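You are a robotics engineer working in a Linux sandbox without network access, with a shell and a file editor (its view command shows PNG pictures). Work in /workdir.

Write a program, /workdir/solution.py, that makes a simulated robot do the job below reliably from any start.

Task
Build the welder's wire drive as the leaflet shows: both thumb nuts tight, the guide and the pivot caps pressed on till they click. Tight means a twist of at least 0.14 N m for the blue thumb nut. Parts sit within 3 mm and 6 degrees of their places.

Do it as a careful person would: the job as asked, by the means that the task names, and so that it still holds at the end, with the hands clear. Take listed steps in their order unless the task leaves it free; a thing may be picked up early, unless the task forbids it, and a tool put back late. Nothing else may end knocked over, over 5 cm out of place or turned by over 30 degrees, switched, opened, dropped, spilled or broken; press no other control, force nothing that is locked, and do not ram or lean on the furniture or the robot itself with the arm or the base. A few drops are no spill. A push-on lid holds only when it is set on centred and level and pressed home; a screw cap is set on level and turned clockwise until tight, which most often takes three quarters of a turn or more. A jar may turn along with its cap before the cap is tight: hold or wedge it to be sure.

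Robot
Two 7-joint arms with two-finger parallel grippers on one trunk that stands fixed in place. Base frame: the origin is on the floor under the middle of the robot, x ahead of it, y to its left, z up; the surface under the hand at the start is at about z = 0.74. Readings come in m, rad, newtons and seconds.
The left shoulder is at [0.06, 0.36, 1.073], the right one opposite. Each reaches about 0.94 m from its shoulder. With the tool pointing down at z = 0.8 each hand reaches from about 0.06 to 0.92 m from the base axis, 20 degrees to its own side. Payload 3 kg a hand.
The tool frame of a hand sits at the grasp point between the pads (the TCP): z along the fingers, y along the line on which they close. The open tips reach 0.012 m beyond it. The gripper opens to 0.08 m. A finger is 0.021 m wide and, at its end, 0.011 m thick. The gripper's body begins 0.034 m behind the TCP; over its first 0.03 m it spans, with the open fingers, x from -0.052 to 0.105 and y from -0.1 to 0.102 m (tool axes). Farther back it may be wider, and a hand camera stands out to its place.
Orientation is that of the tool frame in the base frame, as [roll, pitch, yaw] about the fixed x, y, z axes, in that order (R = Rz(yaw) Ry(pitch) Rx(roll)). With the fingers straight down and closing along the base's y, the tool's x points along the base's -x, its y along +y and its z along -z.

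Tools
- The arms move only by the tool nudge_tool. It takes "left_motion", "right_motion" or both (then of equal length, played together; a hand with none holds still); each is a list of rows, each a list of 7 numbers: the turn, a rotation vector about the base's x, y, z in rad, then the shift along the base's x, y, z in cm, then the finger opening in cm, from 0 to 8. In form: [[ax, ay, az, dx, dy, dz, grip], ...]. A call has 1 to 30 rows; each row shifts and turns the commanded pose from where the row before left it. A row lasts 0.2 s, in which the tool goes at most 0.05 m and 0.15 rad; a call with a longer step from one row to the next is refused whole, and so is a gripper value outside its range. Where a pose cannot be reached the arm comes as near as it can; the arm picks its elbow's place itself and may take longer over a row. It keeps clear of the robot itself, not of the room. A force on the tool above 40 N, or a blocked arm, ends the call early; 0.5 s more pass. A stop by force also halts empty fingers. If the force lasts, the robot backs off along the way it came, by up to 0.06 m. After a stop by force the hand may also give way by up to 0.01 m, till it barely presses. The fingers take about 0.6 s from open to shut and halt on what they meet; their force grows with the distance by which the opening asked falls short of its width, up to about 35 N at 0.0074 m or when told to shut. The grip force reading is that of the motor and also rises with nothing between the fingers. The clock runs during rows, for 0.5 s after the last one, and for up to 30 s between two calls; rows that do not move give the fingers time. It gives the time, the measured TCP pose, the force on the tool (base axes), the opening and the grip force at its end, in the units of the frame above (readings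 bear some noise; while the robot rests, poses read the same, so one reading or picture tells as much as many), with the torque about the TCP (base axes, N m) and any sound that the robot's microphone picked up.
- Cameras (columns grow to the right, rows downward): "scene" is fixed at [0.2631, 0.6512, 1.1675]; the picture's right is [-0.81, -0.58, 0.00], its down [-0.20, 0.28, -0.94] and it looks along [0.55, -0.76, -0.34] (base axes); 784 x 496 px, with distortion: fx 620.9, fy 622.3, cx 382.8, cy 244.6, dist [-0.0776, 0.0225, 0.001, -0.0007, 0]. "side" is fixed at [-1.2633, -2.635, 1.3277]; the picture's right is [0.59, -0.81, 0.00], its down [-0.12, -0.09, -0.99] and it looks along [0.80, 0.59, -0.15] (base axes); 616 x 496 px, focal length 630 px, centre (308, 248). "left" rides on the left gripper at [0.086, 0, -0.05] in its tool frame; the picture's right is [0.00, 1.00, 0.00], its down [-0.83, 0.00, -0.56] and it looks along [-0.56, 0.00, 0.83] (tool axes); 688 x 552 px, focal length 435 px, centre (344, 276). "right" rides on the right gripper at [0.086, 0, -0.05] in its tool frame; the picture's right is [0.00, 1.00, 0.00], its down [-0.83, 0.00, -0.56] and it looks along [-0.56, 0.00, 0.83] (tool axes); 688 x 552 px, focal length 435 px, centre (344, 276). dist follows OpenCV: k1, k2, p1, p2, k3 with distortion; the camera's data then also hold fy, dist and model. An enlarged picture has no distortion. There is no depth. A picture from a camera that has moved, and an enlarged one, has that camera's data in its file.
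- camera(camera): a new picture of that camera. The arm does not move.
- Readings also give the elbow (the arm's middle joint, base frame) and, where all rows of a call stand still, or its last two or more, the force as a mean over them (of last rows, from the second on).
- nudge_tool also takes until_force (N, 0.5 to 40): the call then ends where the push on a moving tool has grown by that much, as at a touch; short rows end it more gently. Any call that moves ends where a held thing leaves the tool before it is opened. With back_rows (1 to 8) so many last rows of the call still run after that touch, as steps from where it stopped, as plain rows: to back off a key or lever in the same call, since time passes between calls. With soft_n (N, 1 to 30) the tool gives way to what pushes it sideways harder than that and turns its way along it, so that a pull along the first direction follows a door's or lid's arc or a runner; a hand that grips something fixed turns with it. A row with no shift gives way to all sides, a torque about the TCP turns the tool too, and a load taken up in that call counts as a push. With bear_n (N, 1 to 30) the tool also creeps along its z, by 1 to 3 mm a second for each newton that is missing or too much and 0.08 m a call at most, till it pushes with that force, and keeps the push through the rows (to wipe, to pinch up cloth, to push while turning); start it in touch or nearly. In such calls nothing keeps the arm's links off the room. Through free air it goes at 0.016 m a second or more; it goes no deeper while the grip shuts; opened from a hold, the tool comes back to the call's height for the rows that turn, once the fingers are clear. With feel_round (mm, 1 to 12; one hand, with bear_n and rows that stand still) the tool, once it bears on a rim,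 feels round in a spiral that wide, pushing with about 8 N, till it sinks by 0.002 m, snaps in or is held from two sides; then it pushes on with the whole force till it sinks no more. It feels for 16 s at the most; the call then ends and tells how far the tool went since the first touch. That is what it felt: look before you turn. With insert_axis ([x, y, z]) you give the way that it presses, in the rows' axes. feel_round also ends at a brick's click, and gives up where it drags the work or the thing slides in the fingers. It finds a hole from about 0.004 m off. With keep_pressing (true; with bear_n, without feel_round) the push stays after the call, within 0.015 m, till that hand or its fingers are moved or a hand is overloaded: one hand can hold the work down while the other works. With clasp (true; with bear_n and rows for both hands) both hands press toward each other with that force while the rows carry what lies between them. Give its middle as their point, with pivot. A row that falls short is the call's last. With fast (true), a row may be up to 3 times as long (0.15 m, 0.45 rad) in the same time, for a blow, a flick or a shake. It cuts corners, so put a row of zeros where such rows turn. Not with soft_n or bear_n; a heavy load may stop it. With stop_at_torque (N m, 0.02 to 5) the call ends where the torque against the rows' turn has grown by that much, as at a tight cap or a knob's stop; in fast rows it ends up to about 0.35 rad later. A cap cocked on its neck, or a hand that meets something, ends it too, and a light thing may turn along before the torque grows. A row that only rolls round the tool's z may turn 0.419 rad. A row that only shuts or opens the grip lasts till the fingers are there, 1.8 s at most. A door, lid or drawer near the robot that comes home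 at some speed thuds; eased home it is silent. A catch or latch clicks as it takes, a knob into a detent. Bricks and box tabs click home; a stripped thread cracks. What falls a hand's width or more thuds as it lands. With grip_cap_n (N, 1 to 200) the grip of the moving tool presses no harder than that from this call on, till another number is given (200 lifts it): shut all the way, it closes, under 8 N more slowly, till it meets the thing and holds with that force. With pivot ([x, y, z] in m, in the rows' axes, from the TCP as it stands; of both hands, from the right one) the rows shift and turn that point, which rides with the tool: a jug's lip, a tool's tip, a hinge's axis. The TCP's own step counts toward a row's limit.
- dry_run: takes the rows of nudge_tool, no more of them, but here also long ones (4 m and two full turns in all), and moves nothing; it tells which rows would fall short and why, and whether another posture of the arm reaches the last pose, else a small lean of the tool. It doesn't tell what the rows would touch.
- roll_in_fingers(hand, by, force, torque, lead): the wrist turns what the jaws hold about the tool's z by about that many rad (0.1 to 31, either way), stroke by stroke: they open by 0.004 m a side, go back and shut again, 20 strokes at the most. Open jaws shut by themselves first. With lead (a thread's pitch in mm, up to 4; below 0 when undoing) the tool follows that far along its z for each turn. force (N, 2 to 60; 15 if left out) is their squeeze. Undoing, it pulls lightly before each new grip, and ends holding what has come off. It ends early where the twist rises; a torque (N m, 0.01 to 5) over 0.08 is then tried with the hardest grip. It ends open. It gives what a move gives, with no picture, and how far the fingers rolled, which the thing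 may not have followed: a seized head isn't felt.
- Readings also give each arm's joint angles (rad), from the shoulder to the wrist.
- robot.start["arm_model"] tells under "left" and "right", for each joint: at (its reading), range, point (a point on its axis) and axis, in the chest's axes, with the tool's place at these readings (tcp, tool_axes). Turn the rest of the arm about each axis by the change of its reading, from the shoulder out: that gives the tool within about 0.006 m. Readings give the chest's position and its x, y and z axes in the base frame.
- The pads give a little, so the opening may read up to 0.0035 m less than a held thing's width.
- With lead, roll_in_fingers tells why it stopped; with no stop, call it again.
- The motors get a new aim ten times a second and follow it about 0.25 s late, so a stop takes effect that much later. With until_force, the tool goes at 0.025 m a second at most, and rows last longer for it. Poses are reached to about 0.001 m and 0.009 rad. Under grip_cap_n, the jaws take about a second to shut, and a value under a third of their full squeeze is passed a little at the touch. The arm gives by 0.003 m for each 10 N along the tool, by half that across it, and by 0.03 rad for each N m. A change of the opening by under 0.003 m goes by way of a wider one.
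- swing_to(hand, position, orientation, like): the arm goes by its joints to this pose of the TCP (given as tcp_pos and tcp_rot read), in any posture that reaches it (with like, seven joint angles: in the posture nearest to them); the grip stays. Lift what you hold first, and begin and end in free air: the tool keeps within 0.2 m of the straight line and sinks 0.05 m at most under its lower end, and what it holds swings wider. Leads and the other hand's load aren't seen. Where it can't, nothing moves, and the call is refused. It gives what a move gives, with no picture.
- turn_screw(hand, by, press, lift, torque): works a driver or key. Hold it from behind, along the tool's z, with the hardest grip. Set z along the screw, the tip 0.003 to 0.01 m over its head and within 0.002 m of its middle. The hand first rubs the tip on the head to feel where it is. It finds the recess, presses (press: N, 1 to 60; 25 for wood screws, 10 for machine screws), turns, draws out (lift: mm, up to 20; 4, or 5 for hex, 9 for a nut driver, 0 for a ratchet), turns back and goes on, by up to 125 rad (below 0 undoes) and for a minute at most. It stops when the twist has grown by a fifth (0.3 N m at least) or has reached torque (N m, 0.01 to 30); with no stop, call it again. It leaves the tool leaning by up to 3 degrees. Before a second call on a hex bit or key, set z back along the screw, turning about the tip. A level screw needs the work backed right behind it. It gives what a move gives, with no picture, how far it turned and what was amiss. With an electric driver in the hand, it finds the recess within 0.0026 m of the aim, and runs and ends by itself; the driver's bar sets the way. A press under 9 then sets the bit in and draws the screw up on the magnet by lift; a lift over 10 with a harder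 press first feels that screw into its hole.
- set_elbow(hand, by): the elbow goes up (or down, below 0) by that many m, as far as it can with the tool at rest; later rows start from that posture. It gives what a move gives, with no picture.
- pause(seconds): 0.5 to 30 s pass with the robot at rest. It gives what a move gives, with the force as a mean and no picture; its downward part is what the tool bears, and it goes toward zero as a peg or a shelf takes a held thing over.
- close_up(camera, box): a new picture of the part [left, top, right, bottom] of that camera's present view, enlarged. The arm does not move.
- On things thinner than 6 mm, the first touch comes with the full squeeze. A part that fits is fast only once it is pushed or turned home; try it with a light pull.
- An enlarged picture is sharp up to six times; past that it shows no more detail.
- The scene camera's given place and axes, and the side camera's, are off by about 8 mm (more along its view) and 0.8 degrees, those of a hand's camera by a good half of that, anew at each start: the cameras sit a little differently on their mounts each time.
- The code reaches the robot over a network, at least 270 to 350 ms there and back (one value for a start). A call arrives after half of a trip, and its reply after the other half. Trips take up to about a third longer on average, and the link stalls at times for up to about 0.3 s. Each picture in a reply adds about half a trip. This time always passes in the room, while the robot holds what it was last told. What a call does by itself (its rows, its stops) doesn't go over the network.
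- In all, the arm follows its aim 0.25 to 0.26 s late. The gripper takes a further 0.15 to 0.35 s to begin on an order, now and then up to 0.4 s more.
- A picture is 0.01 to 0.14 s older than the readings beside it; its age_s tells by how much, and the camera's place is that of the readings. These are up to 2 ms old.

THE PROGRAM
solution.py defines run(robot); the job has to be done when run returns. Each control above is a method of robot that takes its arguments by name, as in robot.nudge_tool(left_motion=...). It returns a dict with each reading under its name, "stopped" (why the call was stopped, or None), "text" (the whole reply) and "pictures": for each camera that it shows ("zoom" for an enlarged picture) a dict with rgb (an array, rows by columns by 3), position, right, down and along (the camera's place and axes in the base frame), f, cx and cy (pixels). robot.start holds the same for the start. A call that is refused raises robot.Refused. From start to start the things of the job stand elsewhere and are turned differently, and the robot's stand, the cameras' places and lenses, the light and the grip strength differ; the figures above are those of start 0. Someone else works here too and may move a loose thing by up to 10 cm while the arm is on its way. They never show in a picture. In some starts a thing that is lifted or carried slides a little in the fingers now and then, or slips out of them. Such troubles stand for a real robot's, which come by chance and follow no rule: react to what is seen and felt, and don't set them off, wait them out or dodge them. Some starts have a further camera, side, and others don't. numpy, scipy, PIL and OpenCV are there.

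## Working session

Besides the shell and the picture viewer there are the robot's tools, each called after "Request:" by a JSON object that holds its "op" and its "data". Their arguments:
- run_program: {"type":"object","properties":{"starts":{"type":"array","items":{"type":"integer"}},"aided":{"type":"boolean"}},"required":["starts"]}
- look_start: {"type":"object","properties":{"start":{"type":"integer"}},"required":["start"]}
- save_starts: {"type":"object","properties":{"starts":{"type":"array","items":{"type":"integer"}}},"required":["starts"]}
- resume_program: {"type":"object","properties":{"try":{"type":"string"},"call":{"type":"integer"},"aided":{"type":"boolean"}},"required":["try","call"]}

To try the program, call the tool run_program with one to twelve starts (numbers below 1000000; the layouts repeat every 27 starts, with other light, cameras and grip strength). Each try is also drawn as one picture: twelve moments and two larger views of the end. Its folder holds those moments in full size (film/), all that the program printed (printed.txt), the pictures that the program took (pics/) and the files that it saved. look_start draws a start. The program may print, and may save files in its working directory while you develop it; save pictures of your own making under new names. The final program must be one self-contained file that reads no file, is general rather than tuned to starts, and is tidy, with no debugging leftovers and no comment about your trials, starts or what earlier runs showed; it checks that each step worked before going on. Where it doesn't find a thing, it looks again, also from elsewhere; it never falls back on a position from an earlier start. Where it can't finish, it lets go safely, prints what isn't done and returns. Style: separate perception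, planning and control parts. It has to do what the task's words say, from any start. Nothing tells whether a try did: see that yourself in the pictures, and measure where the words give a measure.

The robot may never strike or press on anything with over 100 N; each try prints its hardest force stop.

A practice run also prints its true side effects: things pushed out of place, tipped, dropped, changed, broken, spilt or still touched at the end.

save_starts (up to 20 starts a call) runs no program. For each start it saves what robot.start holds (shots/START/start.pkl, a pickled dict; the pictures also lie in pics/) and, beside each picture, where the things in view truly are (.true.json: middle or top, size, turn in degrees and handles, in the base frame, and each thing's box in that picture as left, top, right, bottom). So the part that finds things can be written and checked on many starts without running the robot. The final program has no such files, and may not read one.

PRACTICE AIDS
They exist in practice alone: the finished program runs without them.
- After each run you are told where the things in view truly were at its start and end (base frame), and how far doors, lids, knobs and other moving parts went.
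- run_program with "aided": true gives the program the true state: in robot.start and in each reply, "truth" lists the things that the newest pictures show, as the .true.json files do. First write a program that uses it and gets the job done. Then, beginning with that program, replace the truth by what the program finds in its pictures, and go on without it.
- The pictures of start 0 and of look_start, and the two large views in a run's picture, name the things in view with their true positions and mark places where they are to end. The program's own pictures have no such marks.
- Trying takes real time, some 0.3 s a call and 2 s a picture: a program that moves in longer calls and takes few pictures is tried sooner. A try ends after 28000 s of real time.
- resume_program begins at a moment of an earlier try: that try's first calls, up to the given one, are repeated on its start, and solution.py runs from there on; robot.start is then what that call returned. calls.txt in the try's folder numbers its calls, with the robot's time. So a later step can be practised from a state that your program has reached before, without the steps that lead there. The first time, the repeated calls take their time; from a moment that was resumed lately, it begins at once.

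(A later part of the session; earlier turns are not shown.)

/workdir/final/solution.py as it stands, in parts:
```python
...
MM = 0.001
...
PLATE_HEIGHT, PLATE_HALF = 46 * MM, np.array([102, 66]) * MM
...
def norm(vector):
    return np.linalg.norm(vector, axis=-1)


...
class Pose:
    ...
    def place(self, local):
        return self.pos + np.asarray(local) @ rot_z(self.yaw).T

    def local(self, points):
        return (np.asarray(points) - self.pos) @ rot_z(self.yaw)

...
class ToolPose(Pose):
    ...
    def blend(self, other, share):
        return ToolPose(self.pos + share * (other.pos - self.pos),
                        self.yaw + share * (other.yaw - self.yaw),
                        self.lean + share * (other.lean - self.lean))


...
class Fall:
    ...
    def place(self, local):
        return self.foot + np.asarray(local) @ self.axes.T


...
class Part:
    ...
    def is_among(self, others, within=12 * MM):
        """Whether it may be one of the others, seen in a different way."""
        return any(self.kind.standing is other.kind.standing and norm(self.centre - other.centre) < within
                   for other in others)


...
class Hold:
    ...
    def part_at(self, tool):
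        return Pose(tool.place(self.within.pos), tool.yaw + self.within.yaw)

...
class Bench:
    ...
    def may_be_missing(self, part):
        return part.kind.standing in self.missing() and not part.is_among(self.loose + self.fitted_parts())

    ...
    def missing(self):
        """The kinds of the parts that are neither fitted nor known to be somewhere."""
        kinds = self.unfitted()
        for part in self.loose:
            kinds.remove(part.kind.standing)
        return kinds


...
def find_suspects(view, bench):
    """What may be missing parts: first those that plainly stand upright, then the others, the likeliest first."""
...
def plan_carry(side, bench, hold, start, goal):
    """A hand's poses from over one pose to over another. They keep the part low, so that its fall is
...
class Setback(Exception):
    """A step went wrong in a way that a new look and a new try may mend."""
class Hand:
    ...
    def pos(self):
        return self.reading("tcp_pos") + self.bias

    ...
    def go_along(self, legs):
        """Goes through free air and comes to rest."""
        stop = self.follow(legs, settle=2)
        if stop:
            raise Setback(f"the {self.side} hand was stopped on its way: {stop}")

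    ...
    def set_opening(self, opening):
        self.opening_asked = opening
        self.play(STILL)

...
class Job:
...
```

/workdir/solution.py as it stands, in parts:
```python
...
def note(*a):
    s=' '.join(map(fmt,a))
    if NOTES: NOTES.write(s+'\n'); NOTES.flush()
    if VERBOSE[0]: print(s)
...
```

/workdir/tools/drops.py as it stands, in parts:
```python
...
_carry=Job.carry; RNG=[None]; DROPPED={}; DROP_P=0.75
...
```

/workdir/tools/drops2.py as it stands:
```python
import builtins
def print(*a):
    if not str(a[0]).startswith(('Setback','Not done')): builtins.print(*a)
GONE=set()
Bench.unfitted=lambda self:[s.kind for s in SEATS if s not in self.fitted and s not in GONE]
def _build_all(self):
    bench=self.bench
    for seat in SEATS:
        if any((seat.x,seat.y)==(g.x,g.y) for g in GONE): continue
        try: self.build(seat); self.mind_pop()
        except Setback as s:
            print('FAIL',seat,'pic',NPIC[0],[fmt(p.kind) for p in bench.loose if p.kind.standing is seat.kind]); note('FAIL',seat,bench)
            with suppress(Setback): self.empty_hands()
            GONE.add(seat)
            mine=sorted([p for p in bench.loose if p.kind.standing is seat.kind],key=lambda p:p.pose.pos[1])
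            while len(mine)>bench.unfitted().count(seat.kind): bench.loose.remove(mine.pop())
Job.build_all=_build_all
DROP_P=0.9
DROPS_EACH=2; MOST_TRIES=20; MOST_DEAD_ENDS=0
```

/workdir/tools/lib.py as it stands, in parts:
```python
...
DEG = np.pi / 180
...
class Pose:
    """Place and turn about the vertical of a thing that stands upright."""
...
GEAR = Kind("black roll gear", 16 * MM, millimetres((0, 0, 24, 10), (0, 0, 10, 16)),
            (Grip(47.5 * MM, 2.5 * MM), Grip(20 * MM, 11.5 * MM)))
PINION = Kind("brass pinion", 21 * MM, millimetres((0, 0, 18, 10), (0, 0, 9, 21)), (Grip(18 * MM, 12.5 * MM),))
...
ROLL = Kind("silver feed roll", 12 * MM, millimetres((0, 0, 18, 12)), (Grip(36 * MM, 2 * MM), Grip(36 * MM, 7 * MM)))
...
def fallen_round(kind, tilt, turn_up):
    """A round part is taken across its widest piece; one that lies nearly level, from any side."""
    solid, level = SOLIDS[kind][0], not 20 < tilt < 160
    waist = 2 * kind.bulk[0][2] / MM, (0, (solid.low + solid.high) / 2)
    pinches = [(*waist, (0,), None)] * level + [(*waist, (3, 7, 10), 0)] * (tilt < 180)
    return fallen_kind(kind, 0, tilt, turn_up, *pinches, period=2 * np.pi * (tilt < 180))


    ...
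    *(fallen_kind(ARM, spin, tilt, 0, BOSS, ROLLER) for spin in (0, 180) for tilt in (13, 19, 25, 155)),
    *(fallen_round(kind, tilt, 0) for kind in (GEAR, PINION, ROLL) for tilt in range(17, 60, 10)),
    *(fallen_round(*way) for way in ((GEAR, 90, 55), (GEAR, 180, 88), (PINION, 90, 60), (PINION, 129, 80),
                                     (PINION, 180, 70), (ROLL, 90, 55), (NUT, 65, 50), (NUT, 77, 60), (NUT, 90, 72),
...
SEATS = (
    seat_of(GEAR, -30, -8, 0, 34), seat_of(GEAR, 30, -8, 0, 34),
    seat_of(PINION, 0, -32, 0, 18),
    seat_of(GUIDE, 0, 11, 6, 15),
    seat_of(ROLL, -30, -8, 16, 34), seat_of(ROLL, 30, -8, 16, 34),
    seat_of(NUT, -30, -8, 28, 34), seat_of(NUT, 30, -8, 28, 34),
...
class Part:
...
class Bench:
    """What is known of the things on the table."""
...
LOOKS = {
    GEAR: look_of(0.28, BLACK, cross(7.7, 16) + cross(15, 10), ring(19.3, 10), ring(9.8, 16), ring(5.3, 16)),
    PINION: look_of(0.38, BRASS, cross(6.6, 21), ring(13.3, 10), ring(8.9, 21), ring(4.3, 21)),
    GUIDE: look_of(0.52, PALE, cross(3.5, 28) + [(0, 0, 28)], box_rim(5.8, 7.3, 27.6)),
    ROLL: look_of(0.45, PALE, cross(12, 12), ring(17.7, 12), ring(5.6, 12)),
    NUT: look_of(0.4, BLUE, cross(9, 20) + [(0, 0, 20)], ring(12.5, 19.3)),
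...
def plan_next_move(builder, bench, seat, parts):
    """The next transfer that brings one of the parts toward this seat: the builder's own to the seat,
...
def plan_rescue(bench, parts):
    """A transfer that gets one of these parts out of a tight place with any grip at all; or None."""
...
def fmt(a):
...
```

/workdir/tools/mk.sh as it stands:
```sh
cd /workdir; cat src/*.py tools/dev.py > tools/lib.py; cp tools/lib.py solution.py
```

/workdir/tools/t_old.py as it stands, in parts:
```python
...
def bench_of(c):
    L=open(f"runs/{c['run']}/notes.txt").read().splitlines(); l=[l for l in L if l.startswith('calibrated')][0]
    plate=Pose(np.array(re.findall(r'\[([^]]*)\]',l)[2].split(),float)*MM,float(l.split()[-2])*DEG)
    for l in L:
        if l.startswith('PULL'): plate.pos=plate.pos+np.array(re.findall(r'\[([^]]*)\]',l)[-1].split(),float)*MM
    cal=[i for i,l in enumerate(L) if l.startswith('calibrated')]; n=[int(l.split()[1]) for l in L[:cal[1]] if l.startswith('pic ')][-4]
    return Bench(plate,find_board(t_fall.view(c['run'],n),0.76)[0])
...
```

```bash
cd /workdir; sed -n '886p;1771p;1893p' final/solution.py; cat tools/t_plan.py | head -30; cat tools/g.py; cat tools/e.sh; grep -n "def search" -A28 src/b_perception.py
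```

```text
    """The part, slid along the line of sight from the eye to where all of the pictures show it best, and their scores."""
            fresh = (part for part in find_suspects(view, bench) if bench.may_be_missing(part) and not part.is_among(examined))
        """Puts what a hand still holds back where it was taken from. Unless that is on a pin, it has to be found anew."""
from tset import *
from multiprocessing import Pool
K=list(LOOKS)
import json
def benches():
    out=[]
    for f in sorted(glob.glob('shots/*/start.pkl'))[:0]: pass
    return out
C=cases()
def one(a):
    k,seed=a; kind=FALLEN[k]; rng=np.random.default_rng(seed*100+k); c=C[rng.integers(len(C))]; bench=Bench(c['bench'].plate,c['bench'].board)
    seat=[s for s in SEATS if s.kind is kind.standing][0]; bench.fitted=list(SEATS[:SEATS.index(seat)])
    def put(kd,onboard):
        for _ in range(300):
            S=bench.spots(10*MM,0.01); p=S[rng.integers(len(S))]
            if onboard and abs(p[2]-bench.board.pos[2])>MM: continue
            part=Part(kd,Pose(p,rng.uniform(0,6.28))); ob=bench.obstacles(); ob=ob[ob[:,2]>p[2]+MM]
            if gap_between(part.bulk,ob)>(0.02 if onboard else 0.002): bench.loose.append(part); return part
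    for s in SEATS[SEATS.index(seat)+1:]: put(s.kind,True)
    part=put(kind,False); t=time.time(); side='left' if bench.plate.pos[1]>0 else 'right'
    plan=plan_next_move(side,bench,seat,[part]); w={740:'t',760:'b',786:'p'}.get(round(part.pose.pos[2]*500)*2,'?')
    if not plan and (plan:=plan_clearing(bench,[part])): return f"{w}:CLEAR({time.time()-t:.0f}s)"
    if not plan: return f'{w}:NONE({time.time()-t:.0f}s)'
    return f"{w}:{'S' if plan.target else 'T%d>%d'%(round(plan.pick.lean/DEG),round(plan.place.lean/DEG))}/{plan.cost:.1f}({time.time()-t:.0f}s)"
if __name__=='__main__':
    with Pool(2) as P:
        for k,kind in enumerate(FALLEN):
            if kind.fall.turn_up or tilt(kind)>50 or 18<tilt(kind)<28: print(fmt(kind),*P.map(one,[(k,s) for s in range(6)],1),flush=True)
import sys,glob,re
for f in sorted(glob.glob(f'/workdir/runs/{sys.argv[1]}_start*/notes.txt')):
    print('==',f.split('/')[-2]); s=None; pic=0
    for l in open(f):
        w=l.split()
        if l.startswith('pic '): pic=w[1]
        if l.startswith('DROPTEST'):
            if s: print(s)
            s=f' {w[1]} p{pic}:'
        elif s is None: continue
        elif l.startswith('EXAMINED'): k=l.split(' is ')[1].split()[0]; s+=' x' if k=='None' else f' [{k}]'
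        elif l.startswith('PLAN'):
            m=re.search(r'\] (\w+F\S+)',l)
            s+=' NOPLAN' if w[2]=='None' else ' F' if 'seat True' in l else ' T' if re.search(r'F\S+ -?[0-9.]+$',l.strip()) else ' S'
        elif l.startswith('SETBACK') and 'let fall' not in l: s+=' <'+('moved' if "isn't where" in l else 'left' if 'held thing' in l else '_'.join(w[-3:]))+f' p{pic}>'
        elif l.startswith('FAIL'): s+=' FAIL'
    if s: print(s)
#!/bin/sh
# events only
for f in runs/$1_start*/notes.txt; do echo "== $f $(head -2 $(dirname $f)/printed.txt | tr '\n' ';' | cut -c1-120)"; awk '/^PLAN/{k=$2 " " substr($3,1,1) $12; pl=$0; sub(/.* at /,"",pl); if(d){print "     next: " k " " pl; d=0}} /^play.*held thing left/{match($0,/p\[[^]]*\]/); print "  DROP " k " " pl " stop " substr($0,RSTART,RLENGTH) " line " NR; d=1; next} /^SETBACK/&&!/held thing left/{print "  " k ": " $0 " line " NR; d=1} /heard: (pop|crack)/{print "  POP/CRACK line " NR} /^RIGHT/{print}' $f | tr -s ' ' | cut -c1-170; done
291:def search(view, kind, places, count=1, yaws=None, glints=0):
292-    """The best poses of a kind of part among these places of its foot, with their scores.
293-    So many points of its face may have another colour than its own as `glints` allows."""
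294-    look = LOOKS[kind]
295-    if yaws is None:
296-        places, yaws = likely_places(view, kind, places), np.arange(0, max(kind.period, 1e-3), 2 * MM / kind.radius)
297-    places = places[view.inside(view.project(places + np.median(look.face[:, 2]) * UP))]
298-    if not len(places):
299-        return []
300-    mask, edges = view.remembered(colour_mask, look.colour), view.edges(places.mean(axis=0))
301-    tiles, rows = np.rint((places - places.mean(axis=0)) / TILE) @ [100, 1, 0], [np.zeros((0, 5))]
302-    for kept, yaw in product([places[tiles == tile] for tile in np.unique(tiles)], yaws):
303-        axes = rot_z(yaw)
304-        face = view.project(look.face @ axes.T, kept[:, None])
305-        kept = kept[((pick(mask, face) == 0) & view.inside(face)).sum(axis=1) <= glints]
306-        if len(kept):
307-            outline = outline_of(kind, view, Pose(kept.mean(axis=0), yaw))
308-            kept = kept[outline_score(view, edges, outline[::5], kept, axes) > 0.3 * look.least]
309-        if len(kept):
310-            rows.append(np.c_[kept, np.full(len(kept), yaw), outline_score(view, edges, outline, kept, axes)])
311-    rows, found = np.concatenate(rows), []
312-    while len(rows) and len(found) < count:
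313-        best = rows[rows[:, 4].argmax()]
314-        found.append((Pose(best[:3], best[3]), best[4]))
315-        rows = rows[norm(rows[:, :2] - best[:2]) > 17 * MM]
316-    return found
317-
318-
319-def refine(view, kind, pose):
```

```bash
cd /workdir/tools; OMP_NUM_THREADS=1 timeout 400 python3 t_plan.py 2>&1 | cut -c1-200 | tail -50
```

```text
guideF74 b:T20>-46/2.1(0s) p:S/6.6(2s) t:NONE(0s) p:S/2.4(1s) b:T20>-46/3.5(0s) b:T20>-46/2.2(0s)
guideF112 b:T10>-30/1.0(0s) t:S/2.1(3s) t:NONE(0s) b:S/0.0(2s) b:S/3.4(4s) b:T10>-30/0.7(0s)
guideF90s90 p:S/1.9(1s) b:CLEAR(1s) t:T30>-46/2.8(0s) t:NONE(0s) t:NONE(0s) p:T20>-56/5.3(1s)
guideF90s38 b:T20>-56/3.3(0s) t:S/5.9(1s) t:NONE(0s) b:T30>-46/2.8(0s) b:T20>-56/4.0(0s) t:NONE(0s)
guideF90s-38 b:T30>-46/2.9(0s) t:S/2.0(1s) t:S/2.1(1s) b:T30>-46/3.4(0s) b:CLEAR(0s) t:S/0.3(1s)
guideF180 t:T20>-55/4.9(1s) t:T20>-55/4.7(1s) b:T30>-45/4.5(1s) b:T30>-45/4.3(0s) t:NONE(0s) t:T30>-45/4.0(0s)
armF90s-86 b:T20>-46/2.0(0s) b:T20>-46/2.1(0s) b:S/5.0(1s) t:NONE(0s) p:NONE(0s) b:T20>-46/2.2(0s)
armF112s-93 b:S/0.4(1s) b:T0>-35/0.1(0s) b:T0>-35/0.2(0s) b:T0>-35/0.0(0s) t:T0>-35/0.0(0s) b:T0>-35/0.9(0s)
armF90s86 b:S/1.0(1s) b:T20>-46/2.2(0s) b:T20>-46/2.1(0s) b:T20>-46/2.0(0s) b:T20>-46/2.1(0s) t:T20>-46/2.2(0s)
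armF112s93 b:T0>-35/1.2(0s) t:T0>-35/0.1(0s) p:S/2.1(1s) p:T0>-35/0.1(0s) p:T0>-35/0.2(0s) t:T0>-35/0.1(0s)
armF180s90 b:T30>-45/3.2(1s) b:T30>-45/3.2(0s) b:T30>-45/3.2(0s) b:T30>-45/3.1(0s) p:S/3.4(4s) b:T30>-45/3.3(0s)
armF19 b:T0>0/0.0(0s) t:NONE(0s) b:T0>0/0.1(0s) b:T0>0/0.0(0s) t:S/5.8(2s) b:T0>0/0.1(0s)
armF25 b:T0>0/0.0(0s) p:S/5.1(2s) b:T0>0/0.0(0s) t:NONE(0s) b:T0>0/0.2(0s) b:T0>0/0.0(0s)
armF155 p:NONE(0s) b:T0>0/0.2(0s) t:T20>20/3.7(1s) b:T0>0/0.0(0s) p:T0>0/0.5(0s) b:CLEAR(1s)
armF19s180 b:T0>0/0.6(0s) p:T0>0/0.1(0s) t:T0>0/0.6(0s) b:T0>0/0.0(0s) t:T0>0/1.1(0s) b:T20>20/2.7(1s)
armF25s180 b:T10>10/0.9(0s) t:T0>0/0.7(0s) b:T0>0/0.4(0s) b:T0>0/0.0(0s) t:T0>0/0.0(0s) t:T-10>-10/1.2(0s)
armF155s180 t:T0>0/2.3(1s) b:T0>0/0.0(0s) b:T0>0/0.7(0s) b:T0>0/0.0(0s) p:T0>0/0.2(0s) t:T0>0/0.1(0s)
gearF27 b:CLEAR(1s) t:NONE(0s) p:T0>0/1.0(0s) t:T0>0/2.0(1s) b:CLEAR(0s) b:CLEAR(0s)
gearF57 t:NONE(0s) t:CLEAR(1s) b:T0>0/2.6(2s) b:T0>0/0.0(0s) t:T-30>-30/2.5(1s) t:S/0.6(1s)
pinionF27 b:T0>0/0.1(0s) t:NONE(0s) t:CLEAR(0s) t:T10>10/0.7(0s) b:CLEAR(0s) t:S/2.2(1s)
pinionF57 b:T0>0/0.0(0s) t:T10>10/2.5(2s) b:CLEAR(0s) p:T-10>-10/1.1(0s) b:S/5.7(2s) t:T0>0/0.5(0s)
rollF27 b:T0>0/0.0(0s) t:T0>0/0.2(0s) b:T0>0/0.0(0s) b:CLEAR(0s) t:NONE(0s) b:T-30>-30/2.6(1s)
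rollF57 b:T0>0/0.2(0s) t:NONE(0s) b:T0>0/0.0(0s) t:NONE(0s) p:T0>0/1.3(0s) b:T0>0/0.1(0s)
gearF90 t:T20>-35/1.6(0s) t:S/1.9(2s) b:T20>-35/1.3(0s) b:T20>-35/1.7(1s) b:S/6.0(2s) b:T20>-35/2.1(1s)
gearF180 t:S/0.1(0s) b:T30>-58/5.4(0s) t:S/0.1(0s) t:S/1.0(0s) b:T30>-58/5.4(0s) b:T30>-58/4.6(0s)
pinionF90 t:CLEAR(0s) p:S/0.2(1s) t:T20>-40/1.5(0s) b:T20>-40/3.5(1s) b:CLEAR(0s) b:S/3.3(1s)
pinionF129 t:NONE(0s) t:S/1.0(1s) t:T30>-50/3.3(1s) b:CLEAR(1s) p:T20>-60/4.4(1s) t:NONE(0s)
pinionF180 t:T20>-50/3.4(0s) t:S/0.1(0s) t:T30>-40/2.0(0s) t:T30>-40/2.1(0s) b:T30>-40/1.9(0s) p:T30>-40/1.9(0s)
rollF90 t:T20>-35/1.3(0s) b:T20>-35/1.4(0s) t:T0>-55/2.7(1s) t:S/1.2(2s) b:CLEAR(0s) b:T20>-35/1.5(0s)
nutF65 t:S/4.8(2s) b:S/3.1(1s) b:T10>-40/0.7(0s) t:T10>-40/0.9(0s) b:T10>-40/0.8(0s) t:T10>-40/0.7(0s)
nutF77 b:S/1.5(1s) b:T20>-40/1.5(0s) b:CLEAR(0s) t:NONE(0s) p:NONE(0s) t:T20>-40/1.4(0s)
nutF90 b:T30>-42/2.3(1s) b:T30>-42/2.3(1s) t:S/1.4(1s) b:T30>-42/2.3(1s) t:NONE(0s) b:S/5.7(2s)
nutF180 t:T30>-42/2.2(0s) b:T30>-42/2.1(0s) b:T30>-42/2.2(0s) b:T30>-42/2.2(0s) b:T30>-42/2.8(0s) t:T20>-52/3.7(0s)
capF90 t:S/0.2(2s) b:S/0.1(2s) t:T20>-45/2.5(1s) b:T20>-45/2.7(1s) b:T20>-45/2.6(1s) b:T20>-45/2.6(1s)
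capF180 p:T20>-50/4.2(0s) b:T30>-40/3.2(0s) b:T30>-40/3.3(0s) b:T30>-40/3.4(0s) t:T30>-40/3.4(0s) b:T30>-40/3.4(0s)
```

```bash
cd /workdir; cat > /tmp/e2.py <<'E'
import sys; sys.path.insert(0,'tools'); from ed import *
sub(B,'''    """The part, slid along the line of sight from the eye to where all of the pictures show it best, and their scores."""
''','''    """The part, slid along the line of sight from the eye to where the pictures show it best, and their scores."""
''')
sub(J,'''            fresh = (part for part in find_suspects(view, bench) if bench.may_be_missing(part) and not part.is_among(examined))
''','''            fresh = (part for part in find_suspects(view, bench)
                     if bench.may_be_missing(part) and not part.is_among(examined))
''')
sub(J,'''        """Puts what a hand still holds back where it was taken from. Unless that is on a pin, it has to be found anew."""
''','''        """Puts what a hand still holds back where it was taken from. If that isn't a pin, it is to be found anew."""
''')
E
python3 /tmp/e2.py; python3 tools/final.py
cat > tools/drops4.py <<'E'
# dev only: the hand lets its part fall just before the plate's rim
def _rim_carry(self,hand,goal):
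    if RNG[0] is None: RNG[0]=np.random.default_rng(int(self.bench.plate.pos[0]*1e6))
    rng=RNG[0]; key=len(self.bench.fitted)+100*len(GONE); hold=hand.hold; bench=self.bench
    to_seat=hold.part_at(goal).pos[2]>bench.plate.pos[2]-2*MM
    if DROPPED.get(key,0)>=1 or not to_seat or hold.kind.fall or goal is hold.taken_at or not bench.missing()==[hold.kind]: return _carry(self,hand,goal)
    path=plan_carry(hand.side,bench,hold,hand.pose,goal)
    fine=[a.blend(b,s) for a,b in zip(path,path[1:]) for s in np.linspace(0,1,20,endpoint=False)]
    mids=np.array([hold.part_at(p).place(hold.kind.middle) for p in fine])
    out=norm(np.maximum(np.abs(bench.plate.local(mids)[:,:2])-PLATE_HALF,0))
    d=rng.uniform(0.5,1.0)*min(hold.kind.radius,20*MM)+rng.uniform(0,7*MM)
    if out[0]<d: return _carry(self,hand,goal)
    DROPPED[key]=1
    k=int((out<d).argmax())
    hand.go_along([(path[0],15*MM)]+[(p,25*MM) for p in path[1:k//20+1]]+[(fine[k],25*MM)])
    hand.set_opening(hold.grip.opening); hand.hold=None
    note('DROPTEST',hold.kind,mids[k]/MM,'pic',NPIC[0])
    raise Setback('let fall')
Job.carry=_rim_carry
MOST_DEAD_ENDS=1
E
sh tools/mk.sh; cat tools/drops.py tools/drops2.py tools/drops4.py >> solution.py; python3 -c "import ast;ast.parse(open('solution.py').read())"
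```

```text
unused anywhere: ['run']
2191 lines; over 120 columns: []
```

Request:
{"op": "run_program", "data": {"starts": [311,312]}}

```text
start 311: the program ran to its end; ended at 4697 s after 1735 calls; force stops 0; side effects: none; picture: runs/042_start311/film.png
truly, at the start (base frame, m): drive plate middle [0.727, 0.303, 0.787], turned 99.0 degrees; brass pinion middle [0.674, -0.004, 0.77], turned 173.0 degrees; black roll gear middle [0.68, 0.077, 0.768], turned -118.0 degrees; silver feed roll middle [0.593, -0.075, 0.766], turned -118.0 degrees; red pressure arm middle [0.852, -0.02, 0.773], turned -117.0 degrees; black roll gear middle [0.782, 0.035, 0.768], turned -148.0 degrees; silver feed roll middle [0.655, -0.108, 0.766], turned -118.0 degrees; red pressure arm middle [0.794, -0.093, 0.773], turned -43.0 degrees; blue thumb nut middle [0.669, -0.063, 0.77], turned 71.0 degrees; yellow pivot cap middle [0.718, -0.098, 0.767], turned -47.0 degrees; blue thumb nut middle [0.737, -0.056, 0.77], turned -118.0 degrees; yellow pivot cap middle [0.732, -0.008, 0.767], turned 102.0 degrees; white wire guide middle [0.756, -0.178, 0.774], turned -49.0 degrees; drive parts board middle [0.715, -0.038, 0.75], turned -118.0 degrees
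truly, at the end (base frame, m): drive plate middle [0.727, 0.303, 0.787], turned 99.0 degrees; brass pinion middle [0.787, 0.313, 0.796], turned -162.0 degrees; black roll gear middle [0.803, 0.075, 0.753], turned -180.0 degrees; red pressure arm middle [0.723, 0.354, 0.815], turned -81.0 degrees; black roll gear middle [0.768, 0.279, 0.794], turned -148.0 degrees; silver feed roll middle [0.769, 0.279, 0.808], turned -118.0 degrees; red pressure arm middle [0.74, 0.253, 0.815], turned 99.0 degrees; blue thumb nut middle [0.664, -0.117, 0.77], turned 72.0 degrees; blue thumb nut middle [0.768, 0.279, 0.824], turned -153.0 degrees; yellow pivot cap middle [0.72, 0.378, 0.833], turned 78.0 degrees; white wire guide middle [0.745, 0.306, 0.806], turned 99.0 degrees
FAIL black roll gear at (30, -8) mm on the plate pic 371 []

start 312: the program ran to its end; ended at 2241 s after 968 calls; force stops 0; side effects: none; picture: runs/042_start312/film.png
truly, at the start (base frame, m): drive plate middle [0.738, 0.274, 0.787], turned -20.0 degrees; brass pinion middle [0.644, -0.162, 0.77], turned -120.0 degrees; black roll gear middle [0.648, -0.073, 0.768], turned -64.0 degrees; silver feed roll middle [0.641, -0.223, 0.766], turned -29.0 degrees; red pressure arm middle [0.848, -0.126, 0.773], turned 51.0 degrees; black roll gear middle [0.743, -0.088, 0.768], turned -94.0 degrees; silver feed roll middle [0.711, -0.247, 0.766], turned -141.0 degrees; red pressure arm middle [0.832, -0.213, 0.773], turned -94.0 degrees; blue thumb nut middle [0.734, -0.157, 0.77], turned -115.0 degrees; yellow pivot cap middle [0.767, -0.271, 0.767], turned 162.0 degrees; blue thumb nut middle [0.782, -0.188, 0.77], turned 164.0 degrees; yellow pivot cap middle [0.642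, -0.27, 0.767], turned 75.0 degrees; white wire guide middle [0.792, -0.131, 0.774], turned -94.0 degrees; drive parts board middle [0.743, -0.173, 0.75], turned -94.0 degrees
truly, at the end (base frame, m): drive plate middle [0.738, 0.273, 0.787], turned -20.0 degrees; brass pinion middle [0.717, 0.216, 0.796], turned 148.0 degrees; black roll gear middle [0.697, 0.249, 0.794], turned 92.0 degrees; silver feed roll middle [0.697, 0.249, 0.808], turned -35.0 degrees; red pressure arm middle [0.688, 0.287, 0.815], turned -19.0 degrees; black roll gear middle [0.753, 0.228, 0.794], turned 29.0 degrees; silver feed roll middle [0.753, 0.228, 0.808], turned 117.0 degrees; red pressure arm middle [0.784, 0.252, 0.815], turned 158.0 degrees; blue thumb nut middle [0.697, 0.249, 0.824], turned 39.0 degrees; yellow pivot cap middle [0.666, 0.294, 0.833], turned 158.0 degrees; blue thumb nut middle [0.753, 0.228, 0.824], turned 176.0 degrees; yellow pivot cap middle [0.807, 0.243, 0.833], turned 45.0 degrees; white wire guide middle [0.731, 0.256, 0.806], turned 160.0 degrees; drive parts board middle [0.743, -0.173, 0.75], turned -94.0 degrees
```

```bash
cd /workdir; python3 tools/g.py 042; grep -c . runs/042_start311/notes.txt; grep -n "^PLAN\|^EXAM\|^FAIL\|^DROPT\|^SETB" runs/042_start311/notes.txt | cut -c1-150 | head -50
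```

```text
== 042_start311
 gear p13: x x x x x x x x x x x x x x x x x x x x x x x x x x x x x x x x x F x x x x x x x x x x x x x x x x x x x x x x x x x x x x x x x x x NOPLAN x x x x x x x x x x x x x x x x x x x x x x x x x x x x x x x x x NOPLAN FAIL F
 pinion p374: [pinion] F <moved p380> [pinion] S F <left p391> [pinion] F S F
 guide p409: x [guideF180] T <moved p417> x x [arm] x [roll] [roll] [nut] [nut] [arm] x x x [cap] [cap] x x x x [arm] x x x x x x x x x x x x x x x NOPLAN [guideF180] T [guideF74] T <moved p548> [guideF74] T [guide] F F
 roll p568: [rollF17] T <moved p573> [rollF17] T [roll] F F
 nut p593: [nut] F S <left p607> [arm] S F
 arm p618: [armF90s86] S [armF90s86] T [arm] F S F
 arm p648: [armF90s86] S [armF90s86] T [arm] F F
 cap p674: [cap] F S <moved p687> [nut] S <in_the_fingers p695> [nut] S <in_the_fingers p703> [nut] S S <moved p713> [cap] S [cap] F <left p727> [cap] F
== 042_start312
 gear p13: x [gearF180] T <left p22> [gearF180] T [gearF90] T [gear] F F
 gear p48: [gearF180] T [gearF90] T [gear] F F
 pinion p74: [pinion] F S F
 guide p94: [guide] S <moved p100> [guide] S [guide] F S F
 roll p125: [roll] F <silver_feed_roll p131> [roll] S F S F
 roll p153: [roll] F S F
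 nut p171: [nutF65] T [nut] F S F
 nut p195: [nut] S [nut] F S F
 arm p220: [arm] S F S [arm] F
 arm p245: [armF112s93] S [armF90s86] T [arm] F S F
 cap p276: [cap] S F S [cap] F
 cap p301: [cap] S [cap] F
2384
132:PLAN gear left cost 0.1 w48 askew 0 seat True lean 0 yaw -80->-80 at [682.  76. 774.] to [768. 279. 786.]  
146:DROPTEST gear [762.26 189.14 847.69] pic 13
147:SETBACK let fall
156:EXAMINED gearF47 [766.7   54.01 780.28] is None None
163:EXAMINED gearF90 [759.96 327.5  809.19] is None None
172:EXAMINED gear [809.85 470.68 747.69] is None None
179:EXAMINED gearF37 [671.9  290.41 757.82] is None None
190:EXAMINED gear [810.64 455.92 747.69] is None None
198:EXAMINED gearF180 [ 652.7  -107.99  767.69] is None None
207:EXAMINED gear [ 501.27 -252.95  747.69] is None None
214:EXAMINED gearF180 [592.7  -70.79 767.69] is None None
224:EXAMINED gearF90 [786.26 205.38 763.19] is None None
231:EXAMINED gearF90 [670.59 316.21 763.19] is None None
240:EXAMINED gearF57 [647.9  328.81 762.12] is None None
247:EXAMINED gearF90 [719.29 437.84 763.19] is None None
256:EXAMINED gearF90 [766.26 175.43 763.19] is None None
263:EXAMINED gearF90 [661.69 343.75 763.19] is None None
272:EXAMINED gearF90 [647.79 343.81 763.19] is None None
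279:EXAMINED gearF37 [634.7  325.21 757.82] is None None
288:EXAMINED gearF57 [777.5   98.41 762.12] is None None
295:EXAMINED gearF47 [676.7  375.61 760.28] is None None
305:EXAMINED gearF27 [650.3  -97.19 774.81] is None None
313:EXAMINED gearF37 [773.9   32.41 777.82] is None None
322:EXAMINED gearF90 [784.74 186.56 763.19] is None None
329:EXAMINED gearF90 [684.49 394.15 809.19] is None None
338:EXAMINED gear [827.71 422.6  747.69] is None None
346:EXAMINED gearF90 [589.96 -63.41 783.19] is None None
356:EXAMINED gearF90 [795.81  76.89 763.19] is None None
363:EXAMINED gearF180 [805.1   75.61 747.69] is None None
373:EXAMINED gearF37 [ 650.3  -116.39  777.82] is None None
380:EXAMINED gearF37 [592.7  -83.99 777.82] is None None
390:EXAMINED gearF57 [764.3   16.81 782.12] is None None
398:EXAMINED gearF37 [735.5  -56.39 777.82] is None None
409:EXAMINED gearF57 [665.9  -69.59 782.12] is None None
419:EXAMINED gearF47 [800.3   66.01 760.28] is None None
426:EXAMINED gearF47 [787.1   27.61 780.28] is None None
427:PLAN gear left cost 0.1 w48 askew 0 seat True lean 0 yaw -90->-90 at [783.  35. 774.] to [768. 279. 786.]  
463:EXAMINED gearF57 [790.68  83.91 762.12] is None None
470:EXAMINED gearF90 [804.78  78.02 763.19] is None None
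479:EXAMINED gearF57 [664.68 316.71 762.12] is None None
486:EXAMINED gearF47 [645.48 331.11 760.28] is None None
497:EXAMINED gear [811.16 454.04 747.69] is None None
505:EXAMINED gearF180 [ 653.88 -108.09  767.69] is None None
514:EXAMINED gear [ 501.69 -253.89  747.69] is None None
521:EXAMINED gearF180 [595.08 -72.09 767.69] is None None
531:EXAMINED gearF90 [786.02 205.4  763.19] is None None
538:EXAMINED gearF90 [666.23 348.39 763.19] is None None
547:EXAMINED gearF47 [659.88 332.31 760.28] is None None
554:EXAMINED gearF57 [668.28 296.31 762.12] is None None
563:EXAMINED gearF90 [765.05 174.13 763.19] is None None
```

View /workdir/runs/042_start311/film.png

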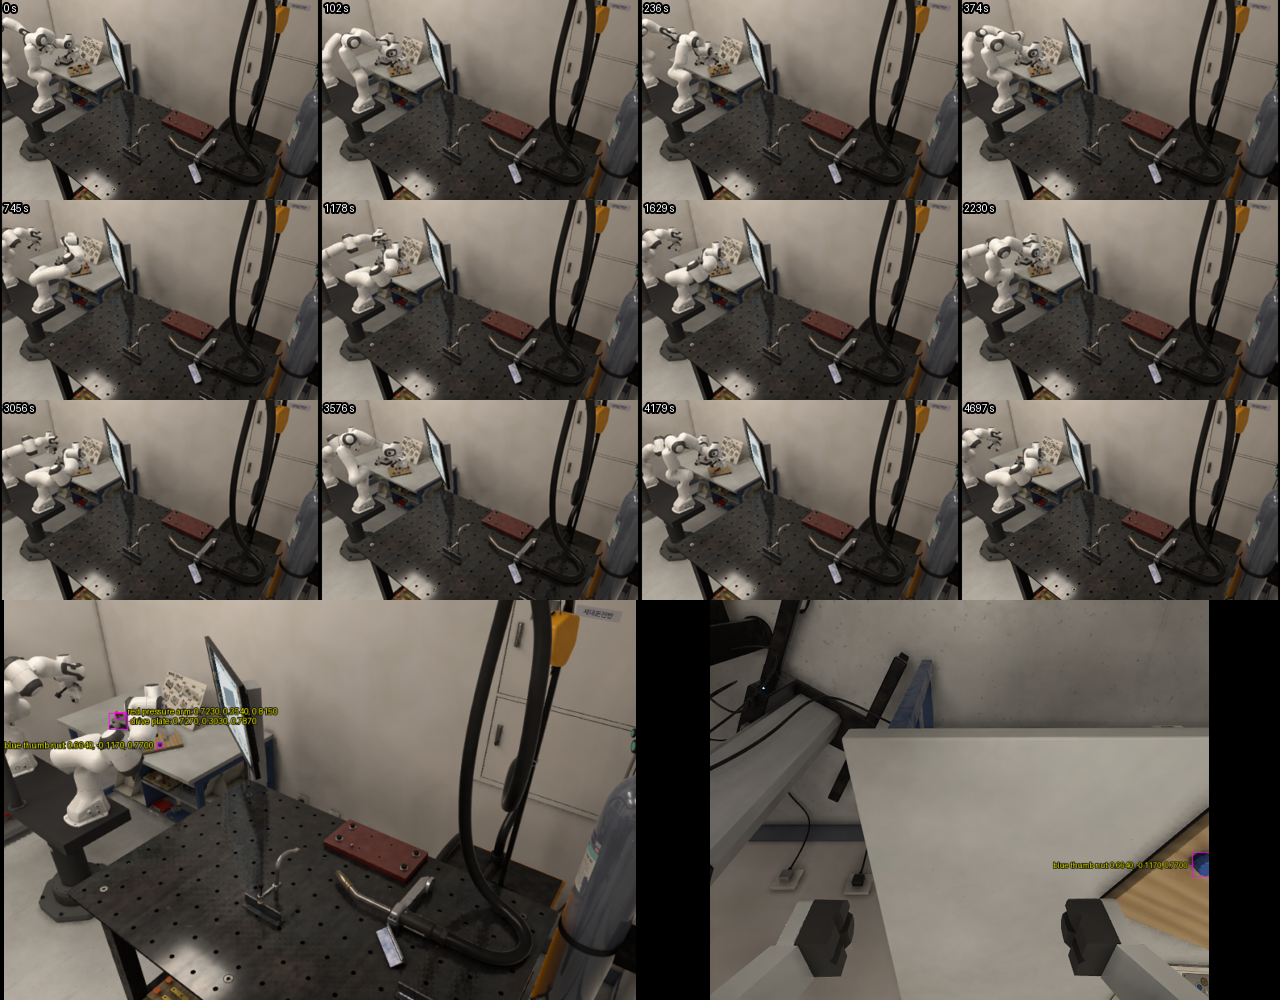

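```bash
cd /workdir; sed -n '347,364p' runs/042_start311/notes.txt | grep -v "^play" | cut -c1-140; cat tools/t_one.py; cat tools/pics.py | head -20
```

```text
pic 98 left
pic 99 left
pic 100 left
pic 101 left
EXAMINED gearF90 [795.81  76.89 763.19] is None None
pic 102 left
pic 103 left
pic 104 left
EXAMINED gearF180 [805.1   75.61 747.69] is None None
from t_old import *
import lib
run=sys.argv[1]; c=dict(run=run,kind=sys.argv[2]); bench=bench_of(c); out=[]
for first in map(int,sys.argv[3:]):
    c['pics']=[first,first+1,first+2]; V=V3(c); m=aim(V,0.76); VERBOSE[0]=True
    p=identify(V,SHORT[c['kind']],m,bench); print(first,p and (fmt(p.kind),p.pose))
    for v in V: out.append(tile(v,p.centre if p else m,p and p.kind,p and p.pose,S=440,rad=0.016))
save(out,3)
import sys,glob,os,json,cv2,numpy as np
sys.path.insert(0,'tools'); from sheet import sheet
def files(run): return sorted((f for f in glob.glob(f'runs/{run}/pics/*.png') if not os.path.basename(f).startswith('000')),key=lambda f:int(os.path.basename(f).split('_')[0]))
def load(f):
    j=json.load(open(f[:-4]+'.json')); j['rgb']=cv2.imread(f)[:,:,::-1].copy()
    return j
if __name__=='__main__':
    cols,w=int(sys.argv[1]),int(sys.argv[2]); out=[]
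    for a in sys.argv[3:]:
        run,idx=a.split(':'); F=files(run)
        out+=[F[int(i)-1] for i in idx.split(',')]
    sheet(out,'v/a.png',cols,w)
```

```bash
cd /workdir; python3 tools/pics.py 3 440 042_start311:99,100,101,102,103,104
```

```text
(no output)
```

View /workdir/v/a.png

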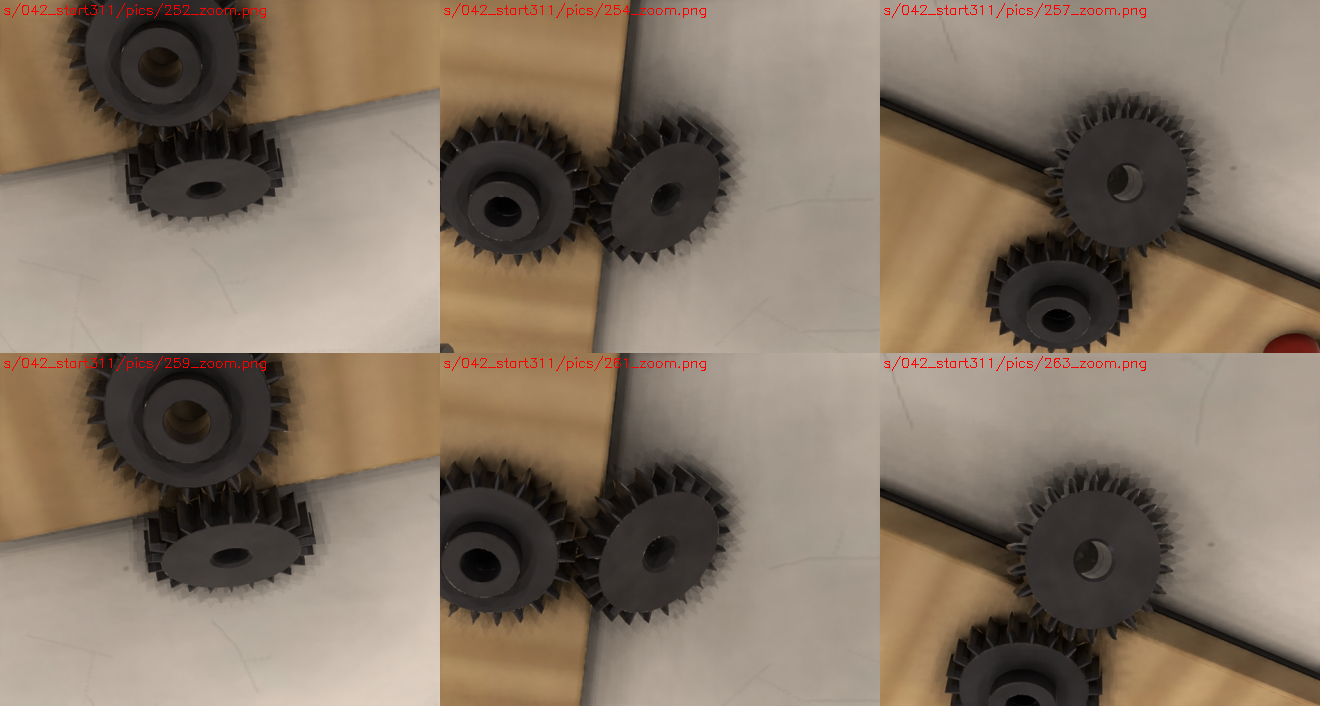

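```bash
cd /workdir; cat > /tmp/e3.py <<'E'
import sys; sys.path.insert(0,'tools'); from ed import *
sub(A,'''    *(fallen_round(kind, tilt, 0) for kind in (GEAR, PINION, ROLL) for tilt in range(17, 60, 10)),
''','''    *(fallen_round(kind, tilt, 0) for kind in (GEAR, PINION, ROLL) for tilt in range(17, 70, 10)),
    *(fallen_round(kind, tilt, 0) for kind in (GEAR, PINION) for tilt in (112, 138, 150, 162)),
''')
E
python3 /tmp/e3.py; cat src/*.py tools/dev.py > tools/lib.py; cd tools; export OMP_NUM_THREADS=1; (time python3 t_one.py 042_start311 gear 99 102) 2>&1 | cut -c1-170 | tail -22
```

```text
identify gearF150 [0.6  0.45 0.49] 58.57 [801.65  73.55 739.69] 243.51
99 ('gearF150', Pose(pos=array([0.8 , 0.07, 0.74]), yaw=np.float64(4.25)))
identify gearF150 [0.6  0.51 0.37] 48.86 [801.31  74.06 739.69] 239.51
identify gearF150 [0.6  0.44 0.47] 54.73 [801.65  74.24 740.56] 242.73
102 ('gearF150', Pose(pos=array([0.8 , 0.07, 0.74]), yaw=np.float64(4.236479836746439)))

real	0m14.472s
user	0m14.245s
sys	0m0.132s
```

View /workdir/v/a.png

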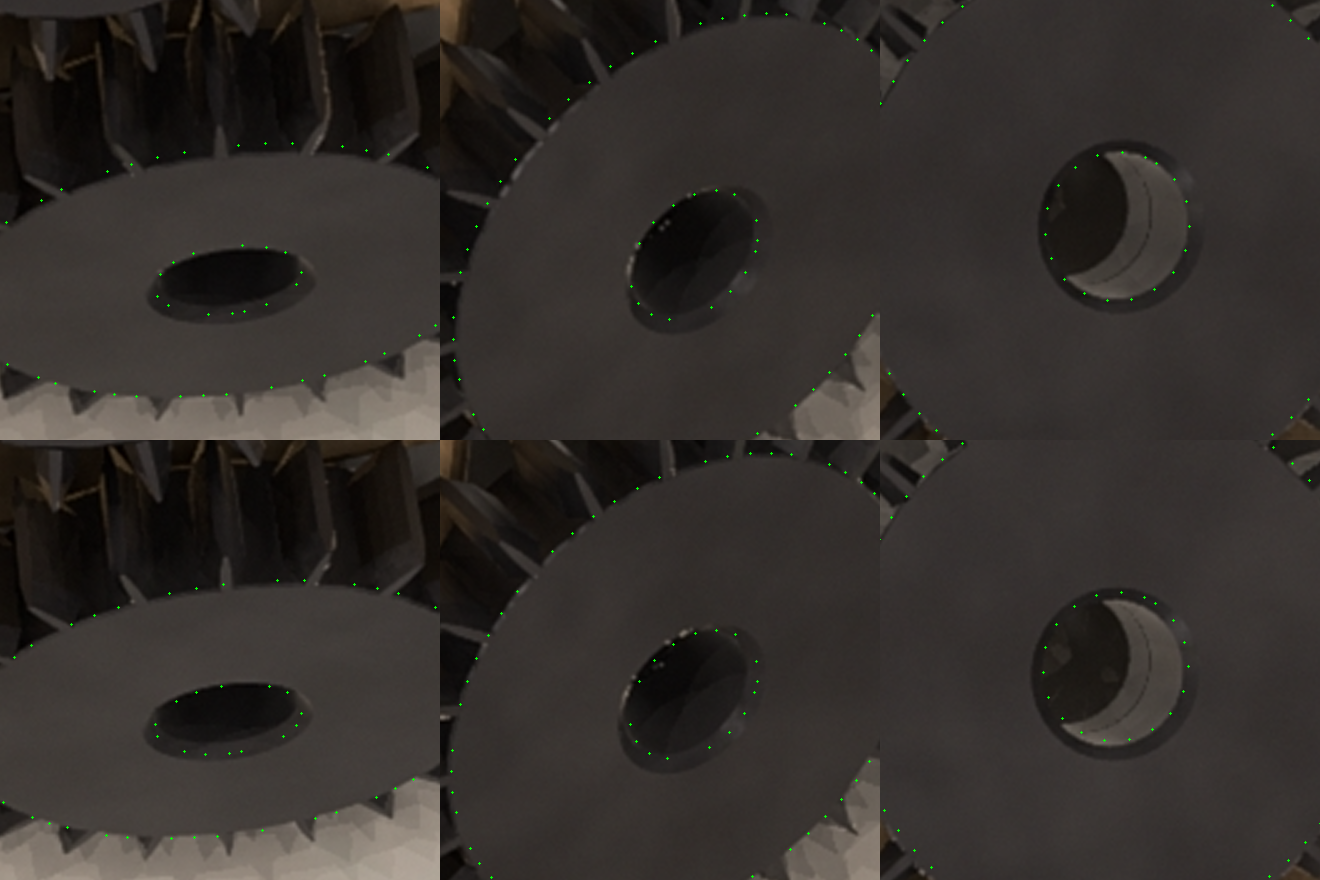

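```bash
cd /workdir; cat > /tmp/e4.py <<'E'
import sys; sys.path.insert(0,'tools'); from ed import *
sub(A,'''    *(fallen_round(kind, tilt, 0) for kind in (GEAR, PINION) for tilt in (112, 138, 150, 162)),
''','''    *(fallen_round(GEAR, tilt, 0) for tilt in (112, 125, 138, 150, 162)), fallen_round(PINION, 155, 0),
''')
E
python3 /tmp/e4.py; cat src/*.py tools/dev.py > tools/lib.py; cd tools; export OMP_NUM_THREADS=1; cat t_id.py | head -20; (time timeout 500 python3 t_id.py) 2>&1 | cut -c1-250 | tail -25
cat > t_g.py <<'E'
from t_old import *
K={fmt(k):k for k in LOOKS}
b=bench_of(dict(run='042_start311')); part=Part(K['gearF150'],Pose(np.array([.80165,.07355,.7397]),243.5*DEG))
other=Part(GEAR,Pose(np.array([.782,.035,.76])))
for loose in ([part,other],[part]):
    bench=Bench(b.plate,b.board,loose)
    for f in (lambda:plan_next_move('left',bench,SEATS[0],[part]),lambda:plan_rescue(bench,[part])): p=f(); print(p and fmt(p))
E
python3 t_g.py
```

```text
from tset import *
from multiprocessing import Pool
import collections
C=cases(); K=list(LOOKS)
def levels(bench,m):
    ob=bench.obstacles(); lo=bench.on_surface(grid_round(m,35*MM,5*MM))[:,2].min()
    hi=ob[norm(ob[:,:2]-m[:2])-ob[:,3]<20*MM,2].max(initial=lo)
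    return np.arange(lo,hi+10*MM,20*MM)
def sc(V,p): return np.array([float(outline_score(v,v.edges(p.pose.pos),whole_outline(p.kind,v,p.pose),p.pose.pos,rot_z(p.pose.yaw))) for v in V])
def one(a):
    n,kind=a; c=C[n]; V=views(c); t=time.time(); kind=K[kind] if kind>=0 else c['kind']
    p=identify(V,kind,c['middle'],c['bench'])
    return (p and (K.index(p.kind),p.pose.pos,p.pose.yaw,sc(V,p))),time.time()-t
def ok(c,k,pos,yaw):
    T=c['truth']['tilt']; t=tilt(k)
    if c['kind'] is ROLL: T=min(T,180-T)
    ctr=Pose(pos,yaw).place(k.middle)
    return abs(T-t)<(13 if T else 1) and norm((ctr-c['truth']['centre'])[:2])<6*MM
if __name__=='__main__':
    if len(sys.argv)>1:
capF180 0.74 0.75 0.74 0.72 0.75
capF90 0.54 0.59 0.65 0.71
gear 0.45 0.60 0.56 0.52 0.52 0.49 0.55 0.56 0.49 0.44 0.57
gearF180 0.41 0.44 0.41 0.48 0.38 0.33 0.49
gearF27 0.32 0.51
gearF57 0.43 0.55
gearF90 0.43
guide 0.30 0.31 0.42
guideF90s38 0.48 0.46
guideF90s90 0.48 0.54 0.61
nut 0.65 0.72 0.71 0.67 0.58 0.68 0.70
nutF180 0.68 0.66 0.65 0.70 0.69 0.66
nutF65 0.56 0.54 0.62 0.62 0.55
nutF77 0.52
nutF90 0.55 0.57
pinion 0.57 0.62 0.54 0.59 0.56 0.61 0.60 0.63
pinionF129 0.59
roll 0.81 0.69 0.69 0.71 0.60 0.74 0.74 0.64 0.52 0.58 0.65 0.64 0.68 0.66 0.69
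rollF57 0.59 0.51
rollF90 0.48 0.41
110 3.655011014504866 17.31544542312622

real	3m24.133s
user	6m39.703s
sys	0m1.658s
None
left cost 5.4 w47 askew 0 seat False lean -10 yaw -116->-120 at [801.  73. 766.] to [ 663. -106.  760.] gearF150 
None
left cost 5.4 w47 askew 0 seat False lean -10 yaw -116->-120 at [801.  73. 766.] to [ 663. -106.  760.] gearF150 
```

```bash
cd /workdir/tools; export OMP_NUM_THREADS=1; sed -n '20,40p' t_id.py | cut -c1-220; cat > t_g2.py <<'E'
from t_old import *
K={fmt(k):k for k in LOOKS}
for n in ('gearF150','gearF27','gearF112','gearF67','pinionF155'):
    k=K[n]; print(n,'h',round(k.height/MM),np.round(np.array(k.bulk)/MM).tolist(),[(round(g.width/MM),round(g.tips/MM,1),round(g.offset/MM,1),g.angle) for g in k.grips])
E
python3 t_g2.py | cut -c1-260
```

```text
    if len(sys.argv)>1:
        A=[(n,k) for n,c in enumerate(C) if c['mode']!='table' and c['kind'] in (CAP,NUT,ARM) for k in range(4)]
        with Pool(2) as P: R=P.map(one,A,1)
        for (n,k),(r,_) in zip(A,R):
            if r: print(n,fmt(C[n]['kind']),C[n]['mode'],'->',fmt(K[r[0]]),r[3],np.round(r[1]/MM),np.round(C[n]['middle']/MM))
    else:
        with Pool(2) as P: R=P.map(one,[(n,-1) for n in range(len(C))],1)
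        G=collections.defaultdict(list)
        for n,(c,(r,_)) in enumerate(zip(C,R)):
            if r and ok(c,K[r[0]],r[1],r[2]): G[fmt(K[r[0]])].append(f"{np.median(r[3]):.2f}")
            else: print('BAD',n,fmt(c['kind']),c['truth']['tilt'],r and (fmt(K[r[0]]),r[3]))
        for k in sorted(G): print(k,*G[k])
    print(len(R),np.mean([r[1] for r in R]),max(r[1] for r in R))
gearF150 h 32 [[0.0, 0.0, 24.0, 32.0], [0.0, 0.0, 24.0, 32.0], [2.0, 0.0, 10.0, 23.0], [2.0, 0.0, 10.0, 23.0]] [(48, np.float64(8.1), np.float64(3.0), 0), (48, np.float64(8.1), np.float64(7.0), 0), (48, np.float64(8.1), np.float64(10.0), 0)]
gearF27 h 30 [[-0.0, 0.0, 24.0, 30.0], [-0.0, 0.0, 24.0, 30.0], [1.0, 0.0, 10.0, 28.0], [1.0, 0.0, 10.0, 28.0]] [(48, np.float64(7.1), np.float64(3.0), 0), (48, np.float64(7.1), np.float64(7.0), 0), (48, np.float64(7.1), np.float64(10.0), 0)]
gearF112 h 47 [[-0.0, 0.0, 24.0, 47.0], [-0.0, 0.0, 24.0, 47.0], [3.0, 0.0, 10.0, 33.0], [3.0, 0.0, 10.0, 33.0]] [(48, np.float64(15.7), np.float64(2.8), 0), (48, np.float64(15.7), np.float64(6.8), 0), (48, np.float64(15.7), np.float64(9.8), 0)]
gearF67 h 47 [[-0.0, 0.0, 24.0, 47.0], [-0.0, 0.0, 24.0, 47.0], [3.0, 0.0, 10.0, 35.0], [3.0, 0.0, 10.0, 35.0]] [(48, np.float64(15.6), np.float64(2.9), 0), (48, np.float64(15.6), np.float64(6.9), 0), (48, np.float64(15.6), np.float64(9.9), 0)]
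pinionF155 h 30 [[0.0, 0.0, 18.0, 30.0], [0.0, 0.0, 18.0, 30.0], [2.0, 0.0, 9.0, 24.0], [3.0, 0.0, 9.0, 21.0]] [(36, np.float64(10.3), np.float64(3.0), 0), (36, np.float64(10.3), np.float64(7.0), 0), (36, np.float64(10.3), np.float64(10.0), 0)]
```

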